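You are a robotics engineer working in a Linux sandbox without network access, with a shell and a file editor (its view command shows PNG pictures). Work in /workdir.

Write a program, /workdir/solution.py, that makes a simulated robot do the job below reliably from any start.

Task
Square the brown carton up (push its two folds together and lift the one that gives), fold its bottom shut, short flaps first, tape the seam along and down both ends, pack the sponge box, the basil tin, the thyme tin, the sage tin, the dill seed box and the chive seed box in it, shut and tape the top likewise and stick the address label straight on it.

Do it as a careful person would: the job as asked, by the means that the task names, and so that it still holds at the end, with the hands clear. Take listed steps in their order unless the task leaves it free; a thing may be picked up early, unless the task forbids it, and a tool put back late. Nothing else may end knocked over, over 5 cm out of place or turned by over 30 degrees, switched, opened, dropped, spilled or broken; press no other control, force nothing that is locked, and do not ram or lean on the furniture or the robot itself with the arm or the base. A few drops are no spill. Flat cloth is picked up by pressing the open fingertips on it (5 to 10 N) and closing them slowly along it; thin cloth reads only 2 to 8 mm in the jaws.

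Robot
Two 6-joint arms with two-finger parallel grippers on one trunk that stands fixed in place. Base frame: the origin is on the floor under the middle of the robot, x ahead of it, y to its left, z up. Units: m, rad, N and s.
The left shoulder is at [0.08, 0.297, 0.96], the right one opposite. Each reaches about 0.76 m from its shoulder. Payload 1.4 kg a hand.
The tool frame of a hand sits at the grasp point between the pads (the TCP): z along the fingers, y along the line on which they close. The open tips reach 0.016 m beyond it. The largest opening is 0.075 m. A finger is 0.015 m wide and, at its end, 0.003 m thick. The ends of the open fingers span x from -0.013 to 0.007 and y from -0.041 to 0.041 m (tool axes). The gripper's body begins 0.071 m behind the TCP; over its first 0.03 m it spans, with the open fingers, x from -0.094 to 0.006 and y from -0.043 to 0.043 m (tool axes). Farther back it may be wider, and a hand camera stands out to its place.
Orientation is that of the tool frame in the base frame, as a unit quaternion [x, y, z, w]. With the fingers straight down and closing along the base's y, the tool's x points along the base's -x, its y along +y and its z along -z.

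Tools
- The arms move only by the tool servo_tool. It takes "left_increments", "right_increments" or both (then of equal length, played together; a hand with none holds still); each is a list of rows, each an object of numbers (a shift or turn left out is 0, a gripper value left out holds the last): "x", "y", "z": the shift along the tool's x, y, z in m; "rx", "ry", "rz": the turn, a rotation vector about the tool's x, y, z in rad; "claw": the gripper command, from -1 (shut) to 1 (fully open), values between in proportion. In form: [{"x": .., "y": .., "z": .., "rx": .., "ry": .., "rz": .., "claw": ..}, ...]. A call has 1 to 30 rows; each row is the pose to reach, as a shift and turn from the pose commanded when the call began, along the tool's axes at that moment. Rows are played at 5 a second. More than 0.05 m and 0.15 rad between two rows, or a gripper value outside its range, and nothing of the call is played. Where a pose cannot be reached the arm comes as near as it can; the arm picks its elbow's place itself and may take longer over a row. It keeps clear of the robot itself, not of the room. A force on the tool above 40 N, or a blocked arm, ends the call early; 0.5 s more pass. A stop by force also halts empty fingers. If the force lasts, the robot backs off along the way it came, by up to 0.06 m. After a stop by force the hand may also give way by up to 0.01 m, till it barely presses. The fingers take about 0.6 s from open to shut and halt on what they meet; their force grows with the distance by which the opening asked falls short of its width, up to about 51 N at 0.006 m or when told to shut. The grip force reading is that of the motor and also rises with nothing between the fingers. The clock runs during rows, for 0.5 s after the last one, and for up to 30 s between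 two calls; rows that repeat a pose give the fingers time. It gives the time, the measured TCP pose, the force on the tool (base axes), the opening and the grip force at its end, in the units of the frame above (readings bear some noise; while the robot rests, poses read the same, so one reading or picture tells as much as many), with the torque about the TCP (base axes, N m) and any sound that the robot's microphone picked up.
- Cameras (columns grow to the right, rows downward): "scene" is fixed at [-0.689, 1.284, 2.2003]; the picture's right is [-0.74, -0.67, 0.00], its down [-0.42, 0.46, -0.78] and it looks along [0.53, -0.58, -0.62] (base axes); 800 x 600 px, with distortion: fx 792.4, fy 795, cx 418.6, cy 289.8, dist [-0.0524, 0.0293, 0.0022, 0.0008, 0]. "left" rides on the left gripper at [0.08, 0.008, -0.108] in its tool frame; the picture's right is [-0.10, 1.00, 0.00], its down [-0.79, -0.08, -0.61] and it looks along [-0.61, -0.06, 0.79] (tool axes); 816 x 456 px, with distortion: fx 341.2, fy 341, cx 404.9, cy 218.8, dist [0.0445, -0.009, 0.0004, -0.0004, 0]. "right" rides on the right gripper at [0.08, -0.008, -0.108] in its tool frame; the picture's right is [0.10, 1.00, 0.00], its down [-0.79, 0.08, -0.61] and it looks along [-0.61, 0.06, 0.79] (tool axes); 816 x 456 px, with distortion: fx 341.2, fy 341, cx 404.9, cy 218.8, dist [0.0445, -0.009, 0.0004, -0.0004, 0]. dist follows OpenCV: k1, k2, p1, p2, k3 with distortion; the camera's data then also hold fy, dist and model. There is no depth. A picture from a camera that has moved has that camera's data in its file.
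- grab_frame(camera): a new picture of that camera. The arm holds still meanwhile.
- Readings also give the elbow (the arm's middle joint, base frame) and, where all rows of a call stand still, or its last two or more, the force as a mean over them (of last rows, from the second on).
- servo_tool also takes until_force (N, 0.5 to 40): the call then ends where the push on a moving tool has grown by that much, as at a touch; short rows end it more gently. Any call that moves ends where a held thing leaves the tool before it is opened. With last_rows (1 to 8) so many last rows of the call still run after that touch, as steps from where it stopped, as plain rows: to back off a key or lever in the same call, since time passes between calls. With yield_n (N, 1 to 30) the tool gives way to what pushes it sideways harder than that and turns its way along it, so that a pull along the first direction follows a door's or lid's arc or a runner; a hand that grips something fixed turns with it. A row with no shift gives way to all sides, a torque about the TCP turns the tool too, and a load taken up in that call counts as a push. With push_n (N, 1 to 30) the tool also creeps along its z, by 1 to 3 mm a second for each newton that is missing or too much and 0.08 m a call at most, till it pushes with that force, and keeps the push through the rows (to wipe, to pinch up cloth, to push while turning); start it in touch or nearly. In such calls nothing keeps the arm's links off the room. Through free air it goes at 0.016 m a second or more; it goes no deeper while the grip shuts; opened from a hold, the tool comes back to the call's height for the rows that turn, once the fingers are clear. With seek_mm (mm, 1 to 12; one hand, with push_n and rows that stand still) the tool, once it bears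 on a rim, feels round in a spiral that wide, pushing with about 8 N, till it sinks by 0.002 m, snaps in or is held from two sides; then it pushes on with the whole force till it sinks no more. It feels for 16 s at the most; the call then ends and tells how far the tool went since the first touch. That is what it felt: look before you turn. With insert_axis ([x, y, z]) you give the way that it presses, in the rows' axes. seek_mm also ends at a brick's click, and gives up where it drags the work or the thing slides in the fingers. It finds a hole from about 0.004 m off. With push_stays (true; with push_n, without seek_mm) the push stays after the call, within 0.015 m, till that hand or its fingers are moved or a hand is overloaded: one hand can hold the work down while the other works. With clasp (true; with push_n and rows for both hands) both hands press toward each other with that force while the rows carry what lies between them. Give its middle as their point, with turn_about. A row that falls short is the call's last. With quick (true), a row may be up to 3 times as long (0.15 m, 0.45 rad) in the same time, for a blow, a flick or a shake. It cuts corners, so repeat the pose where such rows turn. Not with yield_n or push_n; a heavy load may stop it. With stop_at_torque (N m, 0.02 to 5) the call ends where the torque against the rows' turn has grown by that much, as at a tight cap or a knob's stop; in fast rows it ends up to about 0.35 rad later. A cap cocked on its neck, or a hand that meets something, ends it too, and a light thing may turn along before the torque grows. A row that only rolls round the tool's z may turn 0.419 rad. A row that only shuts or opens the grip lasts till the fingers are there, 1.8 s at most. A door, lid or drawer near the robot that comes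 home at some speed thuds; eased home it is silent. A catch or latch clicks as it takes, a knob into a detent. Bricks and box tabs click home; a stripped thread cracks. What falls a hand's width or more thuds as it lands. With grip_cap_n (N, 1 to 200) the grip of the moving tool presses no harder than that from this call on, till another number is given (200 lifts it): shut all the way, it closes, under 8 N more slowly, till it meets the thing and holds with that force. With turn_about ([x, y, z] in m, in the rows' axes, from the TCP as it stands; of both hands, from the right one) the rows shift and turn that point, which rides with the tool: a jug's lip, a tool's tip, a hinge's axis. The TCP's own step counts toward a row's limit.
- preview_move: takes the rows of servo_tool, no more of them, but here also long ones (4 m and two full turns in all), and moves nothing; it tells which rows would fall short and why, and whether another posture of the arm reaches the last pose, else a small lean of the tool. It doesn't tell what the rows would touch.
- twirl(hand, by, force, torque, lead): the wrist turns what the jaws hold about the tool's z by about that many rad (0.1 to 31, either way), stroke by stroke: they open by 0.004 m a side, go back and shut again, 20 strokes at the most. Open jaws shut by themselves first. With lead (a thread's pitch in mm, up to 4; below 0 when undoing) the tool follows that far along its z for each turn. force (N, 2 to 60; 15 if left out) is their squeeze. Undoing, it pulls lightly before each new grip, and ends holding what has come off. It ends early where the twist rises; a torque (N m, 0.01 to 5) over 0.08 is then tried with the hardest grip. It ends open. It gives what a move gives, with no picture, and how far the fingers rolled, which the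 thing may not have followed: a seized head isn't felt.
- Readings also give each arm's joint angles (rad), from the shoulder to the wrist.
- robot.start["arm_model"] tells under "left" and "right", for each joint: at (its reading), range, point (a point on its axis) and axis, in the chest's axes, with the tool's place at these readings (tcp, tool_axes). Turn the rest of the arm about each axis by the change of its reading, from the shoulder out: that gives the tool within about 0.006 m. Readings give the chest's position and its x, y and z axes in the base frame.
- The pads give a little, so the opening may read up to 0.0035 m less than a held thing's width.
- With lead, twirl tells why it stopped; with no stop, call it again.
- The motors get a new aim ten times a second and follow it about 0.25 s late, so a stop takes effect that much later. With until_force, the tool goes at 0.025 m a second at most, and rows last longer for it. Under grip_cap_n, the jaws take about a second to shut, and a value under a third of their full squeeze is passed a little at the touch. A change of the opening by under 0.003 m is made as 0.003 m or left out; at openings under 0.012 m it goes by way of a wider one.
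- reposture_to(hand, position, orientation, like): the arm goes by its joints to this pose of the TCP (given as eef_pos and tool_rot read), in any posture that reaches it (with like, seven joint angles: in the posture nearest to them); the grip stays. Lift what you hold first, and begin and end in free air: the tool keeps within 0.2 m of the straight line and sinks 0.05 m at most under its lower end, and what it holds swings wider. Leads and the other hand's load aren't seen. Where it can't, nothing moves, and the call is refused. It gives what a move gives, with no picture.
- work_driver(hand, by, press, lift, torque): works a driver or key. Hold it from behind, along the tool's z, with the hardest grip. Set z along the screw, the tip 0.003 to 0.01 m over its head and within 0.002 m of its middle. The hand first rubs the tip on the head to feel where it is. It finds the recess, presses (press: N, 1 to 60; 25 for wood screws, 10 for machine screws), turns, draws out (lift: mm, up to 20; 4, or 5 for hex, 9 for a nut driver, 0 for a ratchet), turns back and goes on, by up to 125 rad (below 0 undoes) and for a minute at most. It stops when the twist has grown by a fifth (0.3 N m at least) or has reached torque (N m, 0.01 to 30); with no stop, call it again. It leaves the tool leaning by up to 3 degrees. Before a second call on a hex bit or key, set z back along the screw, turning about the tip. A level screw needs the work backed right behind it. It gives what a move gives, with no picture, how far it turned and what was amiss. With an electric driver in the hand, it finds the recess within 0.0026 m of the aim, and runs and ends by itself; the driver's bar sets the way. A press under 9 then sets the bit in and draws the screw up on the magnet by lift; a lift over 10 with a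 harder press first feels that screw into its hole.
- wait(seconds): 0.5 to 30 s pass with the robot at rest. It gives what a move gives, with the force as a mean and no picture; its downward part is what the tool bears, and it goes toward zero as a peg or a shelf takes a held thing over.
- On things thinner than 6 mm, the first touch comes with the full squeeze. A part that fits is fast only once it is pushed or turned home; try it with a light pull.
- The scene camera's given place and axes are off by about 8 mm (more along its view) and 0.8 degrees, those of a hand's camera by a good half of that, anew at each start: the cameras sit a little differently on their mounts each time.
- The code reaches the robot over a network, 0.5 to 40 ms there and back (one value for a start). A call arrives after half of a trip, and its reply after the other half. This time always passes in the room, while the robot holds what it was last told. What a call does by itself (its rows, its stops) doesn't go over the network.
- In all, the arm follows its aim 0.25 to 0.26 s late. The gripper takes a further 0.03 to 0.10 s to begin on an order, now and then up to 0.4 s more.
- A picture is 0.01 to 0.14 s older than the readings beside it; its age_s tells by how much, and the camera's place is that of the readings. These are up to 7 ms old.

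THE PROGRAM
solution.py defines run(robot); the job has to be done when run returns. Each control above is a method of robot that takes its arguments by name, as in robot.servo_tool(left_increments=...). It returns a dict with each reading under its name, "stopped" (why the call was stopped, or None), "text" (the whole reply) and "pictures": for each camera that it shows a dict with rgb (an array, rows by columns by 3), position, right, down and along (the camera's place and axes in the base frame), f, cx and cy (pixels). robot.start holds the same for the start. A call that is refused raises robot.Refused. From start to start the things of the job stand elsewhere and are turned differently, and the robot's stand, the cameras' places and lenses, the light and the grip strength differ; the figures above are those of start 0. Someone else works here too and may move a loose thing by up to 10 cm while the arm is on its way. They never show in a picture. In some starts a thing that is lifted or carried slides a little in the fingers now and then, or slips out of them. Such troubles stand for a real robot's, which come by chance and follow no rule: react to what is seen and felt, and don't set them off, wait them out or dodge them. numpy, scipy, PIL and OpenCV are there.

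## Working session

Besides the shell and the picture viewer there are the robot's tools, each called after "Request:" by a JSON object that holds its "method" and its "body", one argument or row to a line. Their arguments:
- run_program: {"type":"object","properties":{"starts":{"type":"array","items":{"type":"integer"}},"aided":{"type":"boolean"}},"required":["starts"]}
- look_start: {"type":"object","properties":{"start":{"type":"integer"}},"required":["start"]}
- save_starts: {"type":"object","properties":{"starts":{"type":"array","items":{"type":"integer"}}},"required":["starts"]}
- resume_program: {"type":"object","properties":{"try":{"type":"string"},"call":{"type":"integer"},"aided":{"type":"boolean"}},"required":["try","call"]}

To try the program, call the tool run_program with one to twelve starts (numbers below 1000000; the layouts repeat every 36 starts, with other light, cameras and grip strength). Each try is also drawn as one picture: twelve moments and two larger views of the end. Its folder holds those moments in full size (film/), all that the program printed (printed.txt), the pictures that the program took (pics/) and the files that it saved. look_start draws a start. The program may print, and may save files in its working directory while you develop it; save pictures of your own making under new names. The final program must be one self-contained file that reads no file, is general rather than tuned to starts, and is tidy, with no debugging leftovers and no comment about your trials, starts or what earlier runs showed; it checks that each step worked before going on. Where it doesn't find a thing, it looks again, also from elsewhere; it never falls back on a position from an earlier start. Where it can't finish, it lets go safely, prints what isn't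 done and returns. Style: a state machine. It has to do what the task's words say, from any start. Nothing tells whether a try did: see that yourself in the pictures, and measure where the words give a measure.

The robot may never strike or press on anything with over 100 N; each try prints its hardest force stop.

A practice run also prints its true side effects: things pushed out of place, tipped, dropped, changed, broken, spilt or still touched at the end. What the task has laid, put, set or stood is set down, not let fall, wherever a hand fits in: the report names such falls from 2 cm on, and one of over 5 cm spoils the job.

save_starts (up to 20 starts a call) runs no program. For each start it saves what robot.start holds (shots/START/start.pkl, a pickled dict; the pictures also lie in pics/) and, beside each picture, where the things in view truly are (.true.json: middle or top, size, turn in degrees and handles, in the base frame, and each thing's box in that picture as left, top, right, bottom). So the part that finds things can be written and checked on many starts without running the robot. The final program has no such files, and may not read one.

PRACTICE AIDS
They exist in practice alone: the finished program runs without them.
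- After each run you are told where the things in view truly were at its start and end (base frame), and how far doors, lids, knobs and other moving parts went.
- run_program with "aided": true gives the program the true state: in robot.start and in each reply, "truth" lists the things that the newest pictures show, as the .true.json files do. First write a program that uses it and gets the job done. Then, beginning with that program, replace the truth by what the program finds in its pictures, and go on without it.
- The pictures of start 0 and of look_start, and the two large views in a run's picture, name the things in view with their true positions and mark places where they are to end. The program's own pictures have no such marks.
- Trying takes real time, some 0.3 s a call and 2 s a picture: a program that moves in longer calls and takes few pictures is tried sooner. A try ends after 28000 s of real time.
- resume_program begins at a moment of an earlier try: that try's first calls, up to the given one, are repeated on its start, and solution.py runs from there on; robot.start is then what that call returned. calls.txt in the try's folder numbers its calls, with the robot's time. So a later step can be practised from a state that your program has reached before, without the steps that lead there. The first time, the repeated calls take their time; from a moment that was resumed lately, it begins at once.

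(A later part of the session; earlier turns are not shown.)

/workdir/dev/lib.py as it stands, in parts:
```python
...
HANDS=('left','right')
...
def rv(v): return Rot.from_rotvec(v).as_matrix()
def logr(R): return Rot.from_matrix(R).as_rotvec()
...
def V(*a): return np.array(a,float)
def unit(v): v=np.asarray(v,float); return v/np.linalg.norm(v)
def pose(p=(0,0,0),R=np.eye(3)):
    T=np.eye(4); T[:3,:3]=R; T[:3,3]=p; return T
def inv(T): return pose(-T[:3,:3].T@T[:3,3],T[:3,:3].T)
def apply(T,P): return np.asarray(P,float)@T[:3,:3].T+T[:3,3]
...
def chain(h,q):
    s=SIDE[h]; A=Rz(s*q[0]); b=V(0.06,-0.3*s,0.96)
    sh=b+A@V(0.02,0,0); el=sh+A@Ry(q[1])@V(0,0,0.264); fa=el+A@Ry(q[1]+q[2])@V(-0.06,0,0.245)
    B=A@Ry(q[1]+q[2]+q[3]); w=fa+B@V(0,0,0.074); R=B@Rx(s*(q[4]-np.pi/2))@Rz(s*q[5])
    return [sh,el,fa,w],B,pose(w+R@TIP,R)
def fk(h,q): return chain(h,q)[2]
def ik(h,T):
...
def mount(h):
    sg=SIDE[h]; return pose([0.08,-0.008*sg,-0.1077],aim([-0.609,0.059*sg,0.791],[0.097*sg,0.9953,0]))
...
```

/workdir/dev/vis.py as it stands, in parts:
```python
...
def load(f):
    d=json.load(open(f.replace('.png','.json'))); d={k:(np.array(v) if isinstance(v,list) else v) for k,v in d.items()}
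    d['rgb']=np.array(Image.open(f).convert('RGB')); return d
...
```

Request:
{"method": "run_program", "body": {
  "starts": [13,12],
  "aided": true
}}

```text
start 13: the program ran to its end; ended at 128 s after 91 calls; force stops 0; side effects: none; picture: runs/004_start13/film.png
truly, at the start (base frame, m): brown carton middle [0.397, 0.074, 0.742], turned -80.0 degrees; sponge box middle [0.458, 0.271, 0.77], turned 175.0 degrees; brown carton inside top [0.353, 0.067, 0.818], turned -80.0 degrees; basil tin middle [0.385, 0.453, 0.765], turned 164.0 degrees; thyme tin middle [0.373, 0.366, 0.765], turned 172.0 degrees; sage tin middle [0.361, 0.279, 0.765], turned -180.0 degrees; dill seed box middle [0.482, 0.442, 0.761], turned 169.0 degrees; chive seed box middle [0.471, 0.36, 0.761], turned 172.0 degrees; address label middle [0.402, -0.449, 0.824], turned -90.0 degrees; brown carton front bottom flap middle [0.309, 0.059, 0.742], turned to 0.0 degrees (shut 90.0, open 0.0); brown carton left bottom flap middle [0.307, 0.094, 0.748], turned to 0.0 degrees (shut 90.0, open 0.0); brown carton back bottom flap middle [0.334, -0.089, 0.751], turned to 0.0 degrees (shut 90.0, open 0.0); goods board middle [0.423, 0.359, 0.744], turned 172.0 degrees; brown carton left wall middle [0.391, 0.109, 0.748], turned to 2.0 degrees (shut 90.0, open 0.0); brown carton back wall middle [0.422, -0.074, 0.751], turned to 178.0 degrees (shut 90.0, open 0.0); brown carton left top flap middle [0.474, 0.123, 0.748], turned to 0.0 degrees (shut 90.0, open 0.0)
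truly, at the end (base frame, m): sponge box middle [0.458, 0.271, 0.77], turned 175.0 degrees; brown carton inside top [0.353, 0.067, 0.818], turned -80.0 degrees; basil tin middle [0.385, 0.453, 0.765], turned 164.0 degrees; thyme tin middle [0.373, 0.366, 0.765], turned 172.0 degrees; sage tin middle [0.361, 0.279, 0.765], turned -180.0 degrees; dill seed box middle [0.482, 0.442, 0.761], turned 169.0 degrees; chive seed box middle [0.471, 0.36, 0.761], turned 172.0 degrees; address label middle [0.402, -0.449, 0.824], turned -90.0 degrees; brown carton back bottom flap middle [0.334, -0.089, 0.751], turned to 0.0 degrees (shut 90.0, open 0.0); brown carton back wall middle [0.422, -0.074, 0.751], turned to 178.0 degrees (shut 90.0, open 0.0); green tape gun middle [0.407, -0.313, 0.778], turned 0.0 degrees; brown carton back top flap middle [0.509, -0.059, 0.751], turned to 0.0 degrees (shut 90.0, open 0.0); brown carton front bottom flap middle [0.309, 0.059, 0.742], turned to 0.0 degrees (shut 90.0, open 0.0); tape board middle [0.407, -0.381, 0.744], turned -90.0 degrees; brown carton left bottom flap middle [0.307, 0.094, 0.748], turned to 0.0 degrees (shut 90.0, open 0.0); brown carton left wall middle [0.391, 0.109, 0.748], turned to 2.0 degrees (shut 90.0, open 0.0)
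truly, parts that move: brown carton front bottom flap turns from 90 (shut) to 0 (open) degrees: 0 at the start, 0 to 0 on the way, 0 at the end; brown carton left bottom flap turns from 90 (shut) to 0 (open) degrees: 0 at the start, 0 to 0 on the way, 0 at the end; brown carton back bottom flap turns from 90 (shut) to 0 (open) degrees: 0 at the start, 0 to 0 on the way, 0 at the end; brown carton left wall turns from 90 (shut) to 0 (open) degrees: 2 at the start, 2 to 2 on the way, 2 at the end; brown carton back wall turns from 90 (shut) to 0 (open) degrees: 178 at the start, 178 to 178 on the way, 178 at the end; brown carton left top flap turns from 90 (shut) to 0 (open) degrees: 0 at the start, 0 to 0 on the way, 0 at the end; brown carton front top flap turns from 90 (shut) to 0 (open) degrees: 0 at the start, 0 to 0 on the way, 0 at the end; brown carton back top flap turns from 90 (shut) to 0 (open) degrees: 0 at the start, 0 to 0 on the way, 0 at the end
ght p=[ 0.4192 -0.1143  0.9637] err=[ 3.4 -4.7 -1.3] rot=[-0.3 -0.1 -0.2] F=[2.8 0.8 1.3] w=0.075 g=0.0 
 t=94.4 right p=[ 0.3804 -0.0391  0.9685] err=[ 4.1 -3.2 -1.1] rot=[-0.1 -0.5 -0.2] F=[-3.4 -1.9 -1.5] w=0.075 g=0.0 
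 t=97.4 right p=[ 0.5309 -0.09    0.9113] err=[ 4.8 -6.1 -0.9] rot=[-0.4 -0.6 -0.8] F=[-7.3 -0.9 -2.6] w=0.075 g=0.1 
 t=100.8 right p=[ 0.3647 -0.0015  0.9376] err=[ 5.2 -3.4 -2.1] rot=[-0.1  0.1 -0.4] F=[-0.6 -2.3 -1. ] w=0.075 g=0.0 
 t=103.0 right p=[ 0.4464 -0.0825  0.9808] err=[ 1.1 -3.3 -3.1] rot=[-0.5  0.1 -0.7] F=[-0.1 -0.6 -2.1] w=0.075 g=0.0 
 t=104.8 right p=[ 0.4246 -0.016   1.0582] err=[ 3.6 -3.3 -0.4] rot=[-0.2 -0.4 -0.9] F=[1.6 0.1 2. ] w=0.075 g=0.1 
 t=106.6 right p=[ 0.3186 -0.0124  1.0811] err=[ 2.  -2.9 -3.7] rot=[-0.7  0.1 -0.2] F=[3.5 3.1 3.3] w=0.075 g=0.2 
 t=109.2 right p=[ 0.323  -0.0955  0.904 ] err=[ 4.6 -4.8 -1.3] rot=[-0.3 -0.2 -0.9] F=[0.9 0.5 1. ] w=0.075 g=0.0 
 t=112.3 right p=[0.381  0.0672 0.9947] err=[ 2.7 -3.   1. ] rot=[-0.1  0.1 -0.2] F=[-0.9 -5.5 -0.9] w=0.075 g=0.0 
 t=114.9 right p=[ 0.3901 -0.134   0.9585] err=[ 5.7 -2.8 -1. ] rot=[-0.4 -0.5 -0.7] F=[-0.8 -1.3 -1.2] w=0.075 g=0.1 
 t=117.3 right p=[0.3447 0.0124 0.8999] err=[ 4.  -4.8 -0.9] rot=[-0.6 -0.5 -0.3] F=[-1.1 -1.8  0.7] w=0.075 g=0.0 
 t=120.5 right p=[ 0.3327 -0.2362  0.9088] err=[ 3.3 -4.6 -2.8] rot=[-0.6 -0.1 -0.9] F=[ 2.8 -0.8 -0.4] w=0.075 g=0.0 
 t=123.7 right p=[ 0.3647 -0.0265  1.0094] err=[ 3.  -2.1 -3.1] rot=[-0.4  0.  -0.2] F=[3.5 2.2 1.5] w=0.075 g=0.0 
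 t=126.3 right p=[ 0.4304 -0.1788  1.0454] err=[ 2.1 -4.5 -1.5] rot=[-0.6 -0.7 -0.4] F=[ 1.4  0.3 -0.4] w=0.075 g=0.1 
 t=128.3 right p=[ 0.3231 -0.156   1.0132] err=[ 0.8 -2.2 -2.5] rot=[-0.8 -0.4 -0.5] F=[ 2.5 -0.5  1.6] w=0.075 g=0.1 
{'name': 'address label', 'centre': [0.402, -0.449, 0.824], 'size': [0.076, 0.114, 0.0], 'yaw': -90.0, 'tilt': 0, 'foot_top_z': [0.823, 0.825]}
{'name': 'goods board', 'centre': [0.423, 0.359, 0.744], 'size': [0.19, 0.27, 0.009], 'yaw': 172.0, 'tilt': 0, 'foot_top_z': [0.74, 0.749]}
{'name': 'label feeder', 'centre': [0.428, -0.449, 0.786], 'size': [0.12, 0.118, 0.075], 'yaw': -90.0, 'tilt': 0, 'foot_top_z': [0.749, 0.824]}
{'name': 'tape board', 'centre': [0.407, -0.381, 0.744], 'size': [0.27, 0.33, 0.009], 'yaw': -90.0, 'tilt': 0, 'foot_top_z': [0.74, 0.749]}
{'name': 'green tape gun', 'centre': [0.407, -0.313, 0.778], 'size': [0.307, 0.125, 0.058], 'yaw': 0.0, 'tilt': 0, 'foot_top_z': [0.749, 0.807], 'handles': [[0.314, -0.33, 0.778]]}

start 12: the program ran to its end; ended at 126 s after 91 calls; force stops 0; side effects: none; picture: runs/004_start12/film.png
truly, at the start (base frame, m): brown carton middle [0.445, 0.09, 0.742], turned -70.0 degrees; sponge box middle [0.6, 0.418, 0.77], turned -86.0 degrees; brown carton inside top [0.404, 0.074, 0.818], turned -70.0 degrees; basil tin middle [0.432, 0.317, 0.765], turned -96.0 degrees; thyme tin middle [0.52, 0.319, 0.765], turned -88.0 degrees; sage tin middle [0.608, 0.321, 0.765], turned -81.0 degrees; dill seed box middle [0.428, 0.414, 0.761], turned -91.0 degrees; chive seed box middle [0.51, 0.416, 0.761], turned -89.0 degrees; address label middle [0.416, -0.467, 0.824], turned -103.0 degrees; brown carton front bottom flap middle [0.362, 0.059, 0.742],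 turned to 0.0 degrees (shut 90.0, open 0.0); brown carton left bottom flap middle [0.354, 0.093, 0.748], turned to 0.0 degrees (shut 90.0, open 0.0); brown carton back bottom flap middle [0.414, -0.082, 0.751], turned to 0.0 degrees (shut 90.0, open 0.0); brown carton left wall middle [0.433, 0.123, 0.748], turned to 2.0 degrees (shut 90.0, open 0.0); goods board middle [0.519, 0.369, 0.744], turned -88.0 degrees; brown carton back wall middle [0.498, -0.051, 0.751], turned to 178.0 degrees (shut 90.0, open 0.0); brown carton left top flap middle [0.513, 0.152, 0.748], turned to 0.0 degrees (shut 90.0, open 0.0)
truly, at the end (base frame, m): sponge box middle [0.6, 0.418, 0.77], turned -86.0 degrees; brown carton inside top [0.404, 0.074, 0.818], turned -70.0 degrees; basil tin middle [0.432, 0.317, 0.765], turned -96.0 degrees; thyme tin middle [0.52, 0.319, 0.765], turned -88.0 degrees; sage tin middle [0.608, 0.321, 0.765], turned -81.0 degrees; dill seed box middle [0.428, 0.414, 0.761], turned -91.0 degrees; chive seed box middle [0.51, 0.416, 0.761], turned -89.0 degrees; address label middle [0.416, -0.467, 0.824], turned -103.0 degrees; brown carton back bottom flap middle [0.414, -0.082, 0.751], turned to 0.0 degrees (shut 90.0, open 0.0); brown carton right bottom flap middle [0.43, -0.113, 0.744], turned to -0.0 degrees (shut 90.0, open 0.0); brown carton back wall middle [0.498, -0.051, 0.751], turned to 178.0 degrees (shut 90.0, open 0.0); green tape gun middle [0.452, -0.335, 0.778], turned -13.0 degrees; brown carton front bottom flap middle [0.362, 0.059, 0.742], turned to 0.0 degrees (shut 90.0, open 0.0); brown carton left bottom flap middle [0.354, 0.093, 0.748], turned to 0.0 degrees (shut 90.0, open 0.0); tape board middle [0.437, -0.402, 0.744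], turned -103.0 degrees; brown carton back top flap middle [0.581, -0.02, 0.751], turned to -0.2 degrees (shut 90.0, open 0.0)
truly, parts that move: brown carton front bottom flap turns from 90 (shut) to 0 (open) degrees: 0 at the start, 0 to 0 on the way, 0 at the end; brown carton left bottom flap turns from 90 (shut) to 0 (open) degrees: 0 at the start, 0 to 0 on the way, 0 at the end; brown carton back bottom flap turns from 90 (shut) to 0 (open) degrees: 0 at the start, 0 to 0 on the way, 0 at the end; brown carton left wall turns from 90 (shut) to 0 (open) degrees: 2 at the start, 2 to 2 on the way, 2 at the end; brown carton back wall turns from 90 (shut) to 0 (open) degrees: 178 at the start, 178 to 178 on the way, 178 at the end; brown carton left top flap turns from 90 (shut) to 0 (open) degrees: 0 at the start, 0 to 0 on the way, 0 at the end; brown carton front top flap turns from 90 (shut) to 0 (open) degrees: 0 at the start, 0 to 0 on the way, 0 at the end; brown carton back top flap turns from 90 (shut) to 0 (open) degrees: -0.2 at the start, -0.2 to -0.2 on the way, -0.2 at the end
t p=[ 0.4182 -0.1136  0.9626] err=[ 2.4 -4.  -2.4] rot=[-0.4  0.1 -0.4] F=[3.5 1.1 1.1] w=0.075 g=0.1 
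 t=92.5 right p=[ 0.381  -0.0395  0.9677] err=[ 4.7 -3.6 -1.9] rot=[-0.1 -0.5 -0.7] F=[-3.3 -2.7 -2.4] w=0.075 g=0.1 
 t=95.5 right p=[ 0.5312 -0.0904  0.9121] err=[ 5.1 -6.5 -0.1] rot=[-0.5 -0.4 -1.2] F=[-6.8 -1.4 -1.4] w=0.075 g=0.1 
 t=98.8 right p=[0.3635 0.0001 0.9356] err=[ 4.  -1.8 -4.1] rot=[-0.2  0.2 -0.5] F=[3.2 5.9 0.4] w=0.075 g=0.1 
 t=101.0 right p=[ 0.4498 -0.0839  0.9833] err=[ 4.5 -4.7 -0.6] rot=[-0.6 -0.2 -0.9] F=[-2.6 -0.2 -2. ] w=0.075 g=0.1 
 t=102.7 right p=[ 0.4258 -0.0165  1.0567] err=[ 4.8 -3.8 -1.9] rot=[-0.5 -0.6 -1.1] F=[-3.8 -2.5 -3.5] w=0.075 g=0.0 
 t=104.5 right p=[ 0.3199 -0.0123  1.0814] err=[ 3.3 -2.8 -3.4] rot=[-0.6  0.2 -0.6] F=[2.8 4.2 3. ] w=0.075 g=0.1 
 t=107.0 right p=[ 0.3216 -0.0951  0.9042] err=[ 3.2 -4.4 -1.1] rot=[-0.6 -0.3 -1.2] F=[2.  0.5 0.7] w=0.075 g=0.0 
 t=110.2 right p=[0.3832 0.0673 0.9909] err=[ 4.9 -2.9 -2.8] rot=[-0.3  0.1 -0.3] F=[-1.2 -2.9 -0.8] w=0.075 g=0.1 
 t=112.7 right p=[ 0.3887 -0.1339  0.9576] err=[ 4.3 -2.7 -1.9] rot=[-0.3 -0.3 -1. ] F=[4.  3.4 0.4] w=0.075 g=0.1 
 t=115.0 right p=[0.3455 0.0127 0.9005] err=[ 4.8 -4.5 -0.3] rot=[-0.6 -0.1 -0.6] F=[-0.4 -0.6  0.1] w=0.075 g=0.2 
 t=118.2 right p=[ 0.332  -0.2364  0.9092] err=[ 2.6 -4.8 -2.4] rot=[-1.  -0.4 -0.9] F=[ 4.8 -0.6 -0.2] w=0.075 g=0.1 
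 t=121.3 right p=[ 0.3646 -0.0282  1.0065] err=[ 2.9 -3.8 -6. ] rot=[-0.4  0.3 -0.3] F=[-0.4 -0.6 -1.5] w=0.075 g=0.0 
 t=123.9 right p=[ 0.4314 -0.1776  1.0464] err=[ 3.1 -3.3 -0.5] rot=[-0.6 -0.7 -0.5] F=[ 0.  -0.1  1.6] w=0.075 g=0.0 
 t=125.8 right p=[ 0.3248 -0.1563  1.0119] err=[ 2.5 -2.5 -3.8] rot=[-0.8 -0.  -0.6] F=[ 3.5 -0.8  0.8] w=0.075 g=0.1 
{'name': 'address label', 'centre': [0.416, -0.467, 0.824], 'size': [0.076, 0.114, 0.0], 'yaw': -103.0, 'tilt': 0, 'foot_top_z': [0.823, 0.825]}
{'name': 'goods board', 'centre': [0.519, 0.369, 0.744], 'size': [0.19, 0.27, 0.009], 'yaw': -88.0, 'tilt': 0, 'foot_top_z': [0.74, 0.749]}
{'name': 'label feeder', 'centre': [0.442, -0.473, 0.786], 'size': [0.12, 0.118, 0.075], 'yaw': -103.0, 'tilt': 0, 'foot_top_z': [0.749, 0.824]}
{'name': 'tape board', 'centre': [0.437, -0.402, 0.744], 'size': [0.27, 0.33, 0.009], 'yaw': -103.0, 'tilt': 0, 'foot_top_z': [0.74, 0.749]}
{'name': 'green tape gun', 'centre': [0.452, -0.335, 0.778], 'size': [0.307, 0.125, 0.058], 'yaw': -13.0, 'tilt': 0, 'foot_top_z': [0.749, 0.807], 'handles': [[0.357, -0.331, 0.778]]}
```

```bash
cd /workdir; cut -c1-110 runs/004_start13/printed.txt | head -30; ls runs/004_start13 *.pkl; cat > dev/ba.py <<'EOF'
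import sys,pickle; sys.path.insert(0,'/workdir/dev')
from lib import *; from vis import *
from scipy.optimize import least_squares
from scipy.sparse import lil_matrix
log,truth=pickle.load(open(sys.argv[1],'rb'))
sift=cv2.SIFT_create(contrastThreshold=0.015)
F=[]
for h,T,M,q,p in log:
    g=cv2.cvtColor(p['rgb'],cv2.COLOR_RGB2GRAY); g=cv2.resize(g,None,fx=2,fy=2,interpolation=cv2.INTER_CUBIC)
    med=None
    F.append(g)
masks={}
for h in HANDS:
    a=np.array([f for f,l in zip(F,log) if l[0]==h]); m=(np.percentile(a,80,axis=0)<0.55*np.median(a)+15).astype('uint8'); m[840:]=1
    masks[h]=1-cv2.dilate(m,np.ones((21,21)))
K=[];D=[]
for g,l in zip(F,log):
    k,d=sift.detectAndCompute(g,masks[l[0]]); uv=(np.array([x.pt for x in k])+0.5)/2-0.5-0.125
    p=l[4]; R=np.array([p['right'],p['down'],p['along']]); K.append((ray(p,uv)@np.linalg.inv(R))[:,:2]); D.append(d)
bf=cv2.BFMatcher(); par={}
def find(a):
    while par.setdefault(a,a)!=a: a=par[a]
    return a
for i in range(len(log)):
  for j in range(i):
    m=[a for a,b in bf.knnMatch(D[i],D[j],k=2) if a.distance<0.7*b.distance]
    if len(m)<15: continue
    a=K[i][[x.queryIdx for x in m]]; b=K[j][[x.trainIdx for x in m]]
    E,ok=cv2.findEssentialMat(a,b,np.eye(3),cv2.RANSAC,0.999,0.8/341)
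    if ok.sum()<15: continue
    for x,o in zip(m,ok.ravel()):
        if o: par[find((i,x.queryIdx))]=find((j,x.trainIdx))
tr={}
for a in list(par): tr.setdefault(find(a),[]).append(a)
tr=[t for t in tr.values() if len(t)>=4 and len({i for i,_ in t})==len(t)]
C=[l[2]@mount(l[0]) for l in log]
X=[];obs=[]
for t in tr:
    A=np.zeros((3,3));b=np.zeros(3)
    for i,k in t:
        d=unit(C[i][:3,:3]@np.r_[K[i][k],1]); Q=np.eye(3)-np.outer(d,d); A+=Q; b+=Q@C[i][:3,3]
    x=np.linalg.solve(A,b)
    if not(0.2<x[0]<1.1 and 0.6<x[2]<1.2): continue
    for i,k in t: obs.append((i,len(X),*K[i][k]))
    X.append(x)
obs=np.array(obs); X=np.array(X); print(len(X),len(obs),np.bincount(obs[:,0].astype(int)))
pickle.dump((obs,X),open(sys.argv[1]+'.trk','wb'))
EOF
for s in 13 12; do python3 dev/ba.py runs/004_start$s/cal.pkl; done
```

```text
  STOP 5.2 stopped in row 23 (right hand): the arm was blocked (forearm on something outside); the commanded p
 t=7.5 left p=[0.4289 0.3749 0.9293] err=[ 0.9 -0.3  0.5] rot=[ 0.4 -0.1 -0. ] F=[3.3 0.9 1. ] w=0.075 g=0.1 
 t=10.5 left p=[0.3825 0.2929 0.9596] err=[ 0.1 -1.3 -1. ] rot=[-0.4  0.4 -0.1] F=[ 3.5 -0.5  1.1] w=0.075 g=0
 t=12.9 left p=[0.4334 0.1282 0.9128] err=[ 1.3 -1.5  0.3] rot=[ 0.4  0.1 -0.4] F=[-0.9  0.5  1.5] w=0.075 g=0
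 t=15.7 left p=[0.3628 0.32   1.0009] err=[-2.2  0.1 -1. ] rot=[0.2 0.1 0.5] F=[-0.1 -0.3 -2.2] w=0.075 g=0.0 
 t=17.7 left p=[0.3028 0.2254 1.0427] err=[ 1.   2.5 -1.3] rot=[ 0.5 -0.3  0.1] F=[-0.9  0.5 -0.8] w=0.075 g=0
 t=20.7 left p=[0.4044 0.1954 0.9049] err=[-1.3  0.6  0. ] rot=[-0.4  0.1  0.2] F=[0.  0.  1.4] w=0.075 g=0.1 
 t=22.9 left p=[0.457  0.3057 0.9679] err=[-1.   0.6 -0.5] rot=[-0.1  0.3  0.5] F=[-0.9  0.1 -1.9] w=0.075 g=0
 t=26.7 left p=[0.3604 0.0271 0.9141] err=[-0.4 -1.3 -0.5] rot=[-0.2  0.1 -0.1] F=[-2.8  4.9 -1.1] w=0.075 g=0
 t=28.5 left p=[0.3303 0.0853 0.982 ] err=[-1.9 -2.8 -2.2] rot=[-0.4  0.3  0. ] F=[ 1.  -2.  -0.2] w=0.075 g=0
 t=30.5 left p=[0.3489 0.0407 0.9627] err=[-1.9 -1.2 -0.1] rot=[ 0.2 -0.   0.4] F=[ 1.8 -3.9  1.1] w=0.075 g=0
 t=32.5 left p=[0.4    0.0472 1.0689] err=[-0.4 -0.4 -0.5] rot=[ 0.1  0.1 -0.2] F=[-2.1  1.8 -1.3] w=0.075 g=0
 t=34.9 left p=[0.3908 0.2196 0.975 ] err=[ 0.9 -1.2 -1.2] rot=[0.2 0.3 0.3] F=[-0.7  0.2  0.1] w=0.075 g=0.1 
 t=37.6 left p=[0.3922 0.1393 0.9255] err=[-0.8  0.8 -0. ] rot=[ 0.3 -0.3 -0.2] F=[-2.8 -0.6  0.7] w=0.075 g=0
 t=40.4 left p=[0.4307 0.2044 0.9055] err=[-1.6 -1.4 -1.3] rot=[-0.1  0.7  0.5] F=[ 4.7 -0.1  0.7] w=0.075 g=0
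 t=43.8 left p=[ 0.3665 -0.0338  0.9088] err=[-2.6 -0.9 -0.4] rot=[ 0.4  0.3 -0.3] F=[-1.   0.1  0.9] w=0.075 
 t=48.4 left p=[0.4111 0.3784 1.0882] err=[-1.7 -0.2 -2.6] rot=[0.2 0.1 0.6] F=[ 0.2  0.3 -1.8] w=0.075 g=0.0 
 t=52.2 left p=[0.2992 0.0833 0.9098] err=[-1.5  0.4 -1.9] rot=[ 0.3  0.2 -0.1] F=[ 2.3 -3.   0. ] w=0.075 g=0
 t=55.0 left p=[0.3772 0.3077 0.9937] err=[2.2 0.8 0.4] rot=[ 0.1 -0.1  0.4] F=[-2.   0.1 -2.5] w=0.075 g=0.0 
 t=57.6 left p=[0.4363 0.101  0.9715] err=[0.9 0.4 1.3] rot=[ 0.3 -0.2  0.1] F=[-0.7 -0.4  1.3] w=0.075 g=0.1 
 t=60.2 left p=[ 0.3506 -0.0488  0.9791] err=[ 1.3 -0.8  0.4] rot=[-0.2  0.2 -0.4] F=[-1.7  4.7 -1.4] w=0.075 
 t=63.0 left p=[ 0.3538 -0.0111  0.9124] err=[ 0.3  1.1 -1.8] rot=[ 0.4  0.1 -0. ] F=[ 3.7 -2.6 -0.4] w=0.075 
 t=66.2 left p=[0.349  0.2172 1.064 ] err=[-1.2  1.3  0.1] rot=[ 0.1 -0.3  0.3] F=[2.6 0.3 1.5] w=0.075 g=0.1 
 t=74.1 right p=[ 0.3309 -0.0826  1.0219] err=[ 3.5 -4.3 -3. ] rot=[-0.6 -0.3 -0.5] F=[-4.1 -1.  -1.5] w=0.075
 t=77.5 right p=[0.3148 0.0573 0.9449] err=[ 3.6 -3.1 -2.5] rot=[-0.6  0.1 -0.1] F=[ 2.7  3.3 -0.6] w=0.075 g=
 t=80.3 right p=[ 0.4062 -0.1246  1.0823] err=[ 6.   0.3 -2.6] rot=[-0.6 -0.2 -0.9] F=[-0.4 -0.2 -2.2] w=0.075
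 t=82.9 right p=[ 0.357  -0.0062  0.9248] err=[ 3.2 -4.2 -1.3] rot=[ 0.2 -0.2 -0. ] F=[-0.1 -0.9  1.8] w=0.075
 t=85.9 right p=[ 0.4647 -0.2226  0.9324] err=[ 2.7 -5.4 -6.1] rot=[-0.6  0.5 -0.8] F=[ 4.6 -1.1  0.6] w=0.075
 t=87.8 right p=[ 0.4751 -0.2466  1.0153] err=[ 4.3 -2.7 -3.8] rot=[ 0.  -0.  -0.4] F=[ 0.2 -0.5 -2.5] w=0.075
 t=89.8 right p=[ 0.5192 -0.1516  0.9299] err=[ 3.7 -5.1  0.3] rot=[ 0.2 -0.4 -0.3] F=[-4.7 -1.2 -0.6] w=0.075
runs/004_start13:
cal.pkl
calls.txt
film
film.png
pics
printed.txt
solution.py
1629 13513 [154 277 300 339 310 256 254 396 445 462 481 381 199 186 368 205 229 353 297 397  91 375 115 283 450 194 302 321 262 391 368 235 238 359 418 408  94 526 157 221 142 429 504 341]
1665 13520 [253 241 328 301 426 195 249 236 401 416 485 385 105 190 370 186 232 349 293 440  66 409 101 300 407 205 350 395 286 440 407 158 386 387 427 434  59 591 175 179 127 407 418 325]ls: cannot access '*.pkl': No such file or directory
```

```bash
cd /workdir; head -1 runs/004_start13/printed.txt; cat > dev/ba2.py <<'EOF'
import sys,pickle; sys.path.insert(0,'/workdir/dev')
from lib import *; from vis import *
from scipy.optimize import least_squares
from scipy.sparse import lil_matrix
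log,truth=pickle.load(open(sys.argv[1],'rb')); obs,X=pickle.load(open(sys.argv[1]+'.trk','rb'))
I=obs[:,0].astype(int); J=obs[:,1].astype(int); U=obs[:,2:]
M=np.array([l[2] for l in log]); N=len(log); hid=np.array([HANDS.index(l[0]) for l in log])
MT=np.array([mount(h) for h in HANDS])
def cams(x):
    e=x[:N*6].reshape(N,6); R=M[:,:3,:3]@Rot.from_rotvec(e[:,3:]).as_matrix(); p=M[:,:3,3]+e[:,:3]
    return R@MT[hid,:3,:3],p+np.einsum('nij,nj->ni',R,MT[hid,:3,3]),e
def res(x):
    R,p,e=cams(x); P=x[N*6:].reshape(-1,3)
    c=np.einsum('nji,nj->ni',R[I],P[J]-p[I]); r=(c[:,:2]/c[:,2:]-U)*341/0.4
    return np.r_[r.ravel(),(e/np.array([.01]*3+[.15]*3)).ravel()]
import scipy.sparse as sp, scipy.sparse.linalg as sl
x=np.r_[np.zeros(N*6),X.ravel()]
n=len(I)
for it in range(40):
    r=res(x); rr=np.hypot(r[:2*n:2],r[1:2*n:2]); c=max(1.5,60*0.75**it); w=np.r_[np.repeat(1/np.sqrt(1+(rr/c)**2),2),np.ones(N*6)]
    rows=[];cols=[];vals=[]
    for k in range(6):
        d=x.copy(); d[k:N*6:6]+=1e-6; g=(res(d)-r)/1e-6
        rows+=[np.arange(2*n),2*n+np.arange(N)*6+k]; cols+=[np.repeat(I*6+k,2),np.arange(N)*6+k]; vals+=[g[:2*n],g[2*n+np.arange(N)*6+k]]
    for k in range(3):
        d=x.copy(); d[N*6+k::3]+=1e-6; g=(res(d)-r)/1e-6
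        rows+=[np.arange(2*n)]; cols+=[np.repeat(N*6+J*3+k,2)]; vals+=[g[:2*n]]
    A=sp.diags(w)@sp.csr_matrix((np.concatenate(vals),(np.concatenate(rows),np.concatenate(cols))))
    H=(A.T@A).tocsc(); x-=sl.spsolve(H+sp.eye(len(x))*1.0,A.T@(w*r))
print('median px',np.median(rr)*0.4)
R,p,e=cams(x)
for l,ee in zip(log,e): print(l[0][0],np.round(ee[:3]*1e3,1),'tool',np.round(deg(ee[3:]),1),'base',np.round(deg(l[2][:3,:3]@ee[3:]),1),np.round(l[3],2))
P=x[N*6:].reshape(-1,3)
pickle.dump((R,p,e,P),open(sys.argv[1]+'.ba','wb'))
EOF
python3 dev/ba2.py runs/004_start13/cal.pkl
```

```text
  STOP 5.2 stopped in row 23 (right hand): the arm was blocked (forearm on something outside); the commanded pose is now the measured one []
median px 0.23997529322010527
l [ 3.1  3.8 -1.7] tool [-0.  -0.8  5.3] base [ 0.8 -3.2 -4.2] [-0.4   0.67  1.23  1.35  1.06 -0.1 ]
l [ 0.1  2.8 -0.4] tool [-0.1 -1.3  4.3] base [ 1.7 -0.5 -4.2] [ 0.16 -0.02  1.96  0.79  1.82 -0.09]
l [-0.7 -1.8  2.9] tool [-0.  -1.2  4.5] base [ 3.4 -1.9 -2.6] [ 0.54  0.05  2.36 -0.23  1.86  0.03]
l [-1.2  3.5  0.3] tool [-0.2 -1.1  4.5] base [ 1.8 -1.3 -4. ] [-0.07 -0.11  1.86  0.97  1.49 -0.28]
l [-2.5  2.3  1.7] tool [-0.3 -0.9  5. ] base [ 1.7 -3.4 -3.5] [-0.04 -0.23  1.86  1.17  1.02 -0.04]
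l [-1.5  0.  -0.2] tool [-0.6 -1.1  4.5] base [ 2.4 -1.2 -3.9] [ 0.46  0.06  2.17  0.35  1.83 -0.39]
l [-1.3  1.3  1.3] tool [-0.5 -0.7  4.5] base [ 2.8 -1.9 -3. ] [-0.07 -0.04  2.08  0.35  1.27 -0.7 ]
l [ 0.5 -0.4 -0. ] tool [ 0.7 -1.5  4.2] base [ 1.9 -0.6 -4.1] [0.86 0.45 1.54 1.   2.09 1.19]
l [-0.3  0.6  2.6] tool [ 0.5 -1.5  3.9] base [ 3.1 -0.2 -2.8] [0.99 0.13 1.82 1.   2.5  1.17]
l [-1.4 -1.5  1.8] tool [ 0.5 -1.2  4.7] base [ 2.6 -1.7 -3.8] [0.8  0.08 1.88 0.68 1.95 1.01]
l [-1.7 -0.4  5.4] tool [ 1.1 -0.9  4.7] base [ 2.7 -1.3 -3.9] [0.7  0.2  1.34 1.12 1.98 1.44]
l [0.4 1.8 1.2] tool [ 0.2 -1.3  4.5] base [ 1.8 -1.  -4.2] [0.3  0.04 1.83 0.86 1.78 0.33]
l [-0.3 -2.8  2.8] tool [-0.5 -0.6  4.8] base [ 0.7 -3.4 -3.5] [0.13 0.42 1.71 0.89 0.9  0.41]
l [-0.7 -0.9 -0.1] tool [-0.4 -0.8  5. ] base [ 1.7 -3.  -3.7] [ 0.1   0.22  1.94  0.52  1.16 -0.26]
l [-1.3 -1.5  3.5] tool [ 0.8 -1.3  4.5] base [ 3.6 -1.6 -2.6] [1.04 0.31 2.02 0.1  2.38 1.03]
l [-4.3  3.8  0.4] tool [-0.5 -0.4  4.7] base [ 2.1 -1.8 -3.8] [-0.3   0.08  1.35  1.3   1.17 -1.17]
l [-2.6 -1.9 -0.3] tool [-0.2 -1.4  4.8] base [ 2.6 -2.5 -3.5] [ 0.85 -0.18  2.4   0.25  1.88  0.32]
l [-0.4  3.3  1.6] tool [-0.  -1.1  4.5] base [ 2.3 -1.4 -3.7] [-0.07 -0.17  1.98  0.77  1.45 -0.11]
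l [0.9 0.2 2.3] tool [ 0.4 -1.   5.1] base [ 1.7 -3.4 -3.6] [0.26 0.26 1.72 0.68 1.17 0.95]
l [-2.1 -2.2  2.3] tool [ 0.8 -1.4  4.6] base [ 2.9 -1.3 -3.7] [1.03 0.42 1.4  0.95 2.23 1.19]
l [ 0.5 -1.2 -3.3] tool [ 0.6 -1.6  5.1] base [ 1.3 -3.7 -3.7] [0.61 0.31 1.88 0.53 1.29 1.4 ]
l [-2.5  2.5  3.1] tool [ 0.1 -1.1  4.9] base [ 2.6 -3.3 -2.8] [-0.   -0.35  1.97  0.79  1.07  0.12]
r [-3.   0.7  4.1] tool [0.4 3.5 0.5] base [-1.9  2.8  1. ] [0.46 0.32 1.34 1.34 1.11 0.02]
r [ 5.6 -7.3 -8. ] tool [ 3.9  0.1 -2.1] base [-3.7  2.3  1.1] [0.94 0.23 1.79 0.65 1.81 1.6 ]
r [-1.4 -0.3 -0.7] tool [ 2.4  2.9 -0.1] base [-1.3  3.4  1. ] [0.29 0.16 1.33 1.16 1.33 0.76]
r [ 3.7 -5.1 -0.1] tool [ 2.7  2.7 -2.2] base [-3.2  2.9  0.6] [0.86 0.66 1.16 1.27 1.95 0.82]
r [0.8 5.1 2. ] tool [-0.5  3.   1.3] base [-0.   3.2  0.9] [-0.06  0.34  1.75  0.6   0.89 -0.1 ]
r [-3.3  4.7 -0.4] tool [-1.5  3.   1.2] base [-0.3  3.5  0.6] [-0.04  0.15  1.66  0.71  1.   -0.48]
r [-2.6  2.9 -2.5] tool [-1.7  3.6 -0.5] base [-1.7  3.5  1. ] [ 0.3   0.51  1.42  0.7   1.42 -0.47]
r [ 1.   0.4 -7.4] tool [ 0.5  3.9 -0.8] base [-2.4  3.1  0.8] [ 0.42 -0.06  2.18  0.12  1.46  0.14]
r [ 3.1 -3.5 -4.5] tool [ 3.1  2.6 -0.9] base [-2.5  3.   1.2] [0.56 0.11 1.88 0.55 1.47 0.92]
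r [-2.2  3.3  0.4] tool [-1.2  3.4  0.7] base [-1.6  3.2  1.1] [ 0.28  0.8   1.04  0.9   1.04 -0.37]
r [ 5.2 -5.1 -1.3] tool [ 2.8  2.  -3.5] base [-4.   2.9  0.6] [0.95 0.55 1.35 1.09 2.25 1.  ]
r [ 0.4 -1.7 -1.2] tool [ 2.1  3.6 -0.6] base [-2.   3.5  0.9] [0.43 0.43 1.32 0.98 1.48 0.54]
r [-1.3 -1.3 -1.4] tool [ 1.5  3.9 -0.3] base [-2.8  3.   0.9] [0.56 0.45 1.02 1.12 1.36 0.32]
r [-0.1 -4.7 -4.2] tool [ 2.6  3.2 -2.6] base [-3.9  2.6  1.2] [0.89 0.1  1.39 1.1  1.88 0.76]
r [-1.8  0.5 -0.6] tool [0.2 3.7 0.4] base [-2.2  2.8  1. ] [ 0.45  0.15  2.03  0.64  1.13 -0.04]
r [ 6.  -1.2 -4.6] tool [ 1.1  2.3 -4.7] base [-4.9  2.   0.6] [1.11 0.62 1.18 0.89 2.53 0.44]
r [-2.2 -1.6  0.7] tool [-0.   4.  -1.5] base [-2.5  3.5  0.5] [ 0.58  0.42  1.41  1.18  1.81 -0.04]
r [ 4.1 -5.5 -3.3] tool [ 3.2  2.5 -1.1] base [-3.1  2.7  0.9] [0.77 0.45 1.59 0.81 1.61 0.88]
r [3.7 5.4 6. ] tool [-0.3  2.9  0.6] base [0.6 2.8 0.9] [-0.08  0.33  1.85  1.1   1.03 -0.02]
r [-1.2 -2.4 -3.8] tool [ 1.6  4.  -1.7] base [-3.4  2.9  1. ] [0.74 0.2  1.52 0.89 1.7  0.4 ]
r [1.4 1.9 2.1] tool [1.4 2.9 1.1] base [-0.1  3.2  0.9] [0.03 0.21 1.5  1.01 0.99 0.57]
r [3.3 3.4 1.9] tool [1.2 2.1 1.6] base [0.1 2.8 0.9] [-0.   -0.14  2.15  0.72  0.7   0.7 ]
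```

```bash
cd /workdir; python3 dev/ba2.py runs/004_start12/cal.pkl | head -1; cat > dev/ba3.py <<'EOF'
import sys,pickle; sys.path.insert(0,'/workdir/dev')
from lib import *
from scipy.optimize import least_squares
log,truth=pickle.load(open(sys.argv[1],'rb')); R,p,e,P=pickle.load(open(sys.argv[1]+'.ba','rb'))
def torques(h,q):
    def U(q):
        pts,B,T=chain(h,q); sh,el,fa,w=pts
        return 9.81*(1.4*(sh[2]+el[2])/2+1.0*(el[2]+fa[2])/2+0.45*(fa[2]+w[2])/2+0.4*w[2]+0.75*(w+T[:3,:3]@V(0.005,0,0.07))[2])
    return np.array([-(U(q+np.eye(6)[i]*1e-4)-U(q))/1e-4 for i in range(6)])
Q=[ik(l[0],l[2])[0] for l in log]; TAU=[torques(l[0],q) for l,q in zip(log,Q)]
def fit(use):
    def res(x,raw=False):
        G=pose(x[:3],rv(x[3:6])); s=1+x[6]; out=[]
        for i,l in enumerate(log):
            h=l[0]; a=x[7+HANDS.index(h)*30:][:30]*use
            T=fk(h,Q[i]+a[:6]+a[12:18]*TAU[i]+a[18:24]*np.tanh(TAU[i]/0.05))@mount(h)@pose(a[6:9],rv(a[9:12]))
            T=pose(a[24:27],np.eye(3))@T
            c=apply(G,(p[i]-V(.4,0,.9))*s)+V(.4,0,.9)
            out.append(np.r_[(T[:3,3]-c)*1e3,deg(logr(T[:3,:3].T@G[:3,:3]@R[i]))*5])
        out=np.array(out)
        return out if raw else np.r_[out.ravel(),x[7:]*5]
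    x=least_squares(res,np.zeros(67),loss='soft_l1').x; o=res(x,1)
    print('rms mm',np.sqrt((o[:,:3]**2).mean()).round(2),'deg',(np.sqrt((o[:,3:]**2).mean())/5).round(2),'gauge',x[:7])
    for k in range(2):
        a=x[7+30*k:][:30]; print(HANDS[k],'off',deg(a[:6]).round(1),'cam',(a[6:9]*1e3).round(1),deg(a[9:12]).round(1),'k',deg(a[12:18]).round(2),'play',deg(a[18:24]).round(2),'base',(a[24:27]*1e3).round(1))
        if use[12]==0 and use[24]==0:
            E=np.array([(fk(HANDS[k],q+a[:6])-fk(HANDS[k],q))[:3,3]*1e3 for q,l in zip(Q,log) if l[0]==HANDS[k]]); print('   tcp err mean',E.mean(0).round(1),'sd',E.std(0).round(1))
    return o
u=np.zeros(30); u[:12]=1; fit(u)
u[24:27]=1; fit(u); u[24:27]=0
u[12:18]=1; fit(u)
u[18:24]=1; o=fit(u)
EOF
for s in 13 12; do python3 dev/ba3.py runs/004_start$s/cal.pkl; echo; done
```

```text
median px 0.25319994249645766
rms mm 0.76 deg 0.15 gauge [-0.0048 -0.0113 -0.      0.0025  0.0151 -0.0226 -0.0144]
left off [ 1.9  0.1 -0.4  0.2  0.5 -2.1] cam [-1.6  0.5  5.6] [-0.2 -1.4  1.6] k [-0. -0.  0.  0.  0. -0.] play [-0. -0.  0. -0.  0.  0.] base [ 0. -0. -0.]
   tcp err mean [-3.4 -8.2  0.9] sd [4.2 1.3 1. ]
right off [-1.4  0.4 -0.3  4.3 -0.4 -0.5] cam [2.8 4.1 5.2] [ 0.4  0.3 -0.4] k [0. 0. 0. 0. 0. 0.] play [0. 0. 0. 0. 0. 0.] base [0. 0. 0.]
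   tcp err mean [ -7.8 -14.2  -3.8] sd [3.9 4.4 3.9]
rms mm 0.7 deg 0.15 gauge [-0.005  -0.011   0.0007  0.0037  0.015  -0.0223 -0.0153]
left off [ 1.8  0.1 -0.1 -0.1  0.6 -2.1] cam [-1.5  0.1  6. ] [-0.3 -1.4  1.6] k [ 0.  0.  0.  0. -0. -0.] play [ 0. -0.  0. -0. -0. -0.] base [-0.6 -0.4  2.8]
right off [-1.4  0.1 -0.6  4.8 -0.5 -0.5] cam [3.  4.8 4.8] [ 0.4  0.3 -0.4] k [-0.  0.  0. -0.  0.  0.] play [-0. -0. -0. -0. -0. -0.] base [ 0.6  0.4 -2.8]
rms mm 0.71 deg 0.1 gauge [-0.0055 -0.0114 -0.0024  0.0024  0.02   -0.0232 -0.015 ]
left off [ 1.9  0.1 -0.2 -0.   0.5 -2. ] cam [-1.6  0.1  6.4] [-0.2 -1.4  1.5] k [0.   0.01 0.01 0.25 0.94 2.01] play [ 0.  0.  0.  0.  0. -0.] base [ 0. -0. -0.]
right off [-1.5  0.2 -1.   4.1 -0.5 -0.5] cam [2.5 3.6 5.9] [ 0.4  0.3 -0.4] k [0.   0.04 0.14 0.4  0.99 0.4 ] play [0. 0. 0. 0. 0. 0.] base [0. 0. 0.]
rms mm 0.69 deg 0.09 gauge [-0.0057 -0.0113 -0.0024  0.0026  0.0201 -0.0231 -0.0147]
left off [ 1.9  0.   0.  -0.1  0.5 -2. ] cam [-1.6  0.1  6.1] [-0.2 -1.4  1.5] k [-0.    0.02 -0.03  0.12  0.16 -0.74] play [-0.    0.03  0.    0.18  0.17  0.16] base [0. 0. 0.]
right off [-1.4  0.1 -0.4  4.  -0.6 -0.4] cam [2.6 3.6 5.7] [ 0.4  0.3 -0.3] k [-0.    0.03  0.1   0.3   0.43  0.16] play [-0.    0.09 -0.35  0.14  0.15  0.06] base [0. 0. 0.]

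rms mm 0.65 deg 0.14 gauge [-0.0088  0.003  -0.0039  0.0012  0.0106  0.0065  0.0151]
left off [-0.3  0.3 -0.   1.9 -0.7 -0.5] cam [ 4.9 -0.5 -7.5] [0.2 0.1 0.7] k [-0. -0.  0.  0.  0.  0.] play [ 0.  0.  0. -0. -0.  0.] base [-0.  0. -0.]
   tcp err mean [-5.9  2.5 -3.6] sd [1.3 2.8 2. ]
right off [-0.1  0.2  0.1  1.4 -1.1 -1.4] cam [-0.6 -1.  -2.9] [-0.3  0.8 -1.1] k [0. 0. 0. 0. 0. 0.] play [0. 0. 0. 0. 0. 0.] base [0. 0. 0.]
   tcp err mean [-5.8 -1.8 -2.6] sd [0.8 2.  1.8]
rms mm 0.64 deg 0.14 gauge [-0.0086  0.0012 -0.004   0.0012  0.0107  0.0016  0.0158]
left off [ 0.   0.3 -0.1  1.9 -0.7 -0.5] cam [ 4.7 -0.6 -7.5] [0.2 0.1 0.7] k [-0.  0.  0. -0. -0. -0.] play [-0.  0. -0.  0. -0.  0.] base [1.4 0.4 0. ]
right off [-0.4  0.2  0.1  1.4 -1.1 -1.4] cam [-0.5 -1.  -3. ] [-0.3  0.8 -1.1] k [ 0. -0.  0. -0.  0. -0.] play [-0.  0.  0. -0.  0.  0.] base [-1.4 -0.4 -0. ]
rms mm 0.57 deg 0.09 gauge [-0.0096  0.0026 -0.006   0.001   0.0153  0.0059  0.0149]
left off [-0.2  0.3  0.   1.7 -0.7 -0.5] cam [ 4.8 -1.1 -6.9] [0.2 0.1 0.7] k [ 0.    0.02 -0.    0.39  0.79  6.38] play [ 0.  0. -0. -0. -0. -0.] base [ 0. -0.  0.]
right off [-0.1 -0.1  0.3  1.1 -1.2 -1.4] cam [-1.  -1.6 -2.5] [-0.4  0.8 -1.1] k [ 0.    0.04 -0.01  0.56  1.06 -1.81] play [0. 0. 0. 0. 0. 0.] base [0. 0. 0.]
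rms mm 0.52 deg 0.08 gauge [-0.0099  0.0025 -0.006   0.0011  0.0153  0.0055  0.0152]
left off [-0.2  0.1  0.1  1.6 -0.7 -0.5] cam [ 4.8 -1.2 -7.1] [0.2 0.1 0.7] k [-0.    0.02 -0.03  0.28  0.27 -0.23] play [0.   0.11 0.1  0.17 0.12 0.39] base [-0. -0.  0.]
right off [-0.1 -0.   0.5  1.  -1.2 -1.3] cam [-0.9 -1.5 -2.8] [-0.4  0.8 -1.1] k [ 0.    0.03 -0.1   0.45  0.65  0.35] play [ 0.   -0.03  0.46  0.21  0.1  -0.08] base [0. 0. 0.]
```

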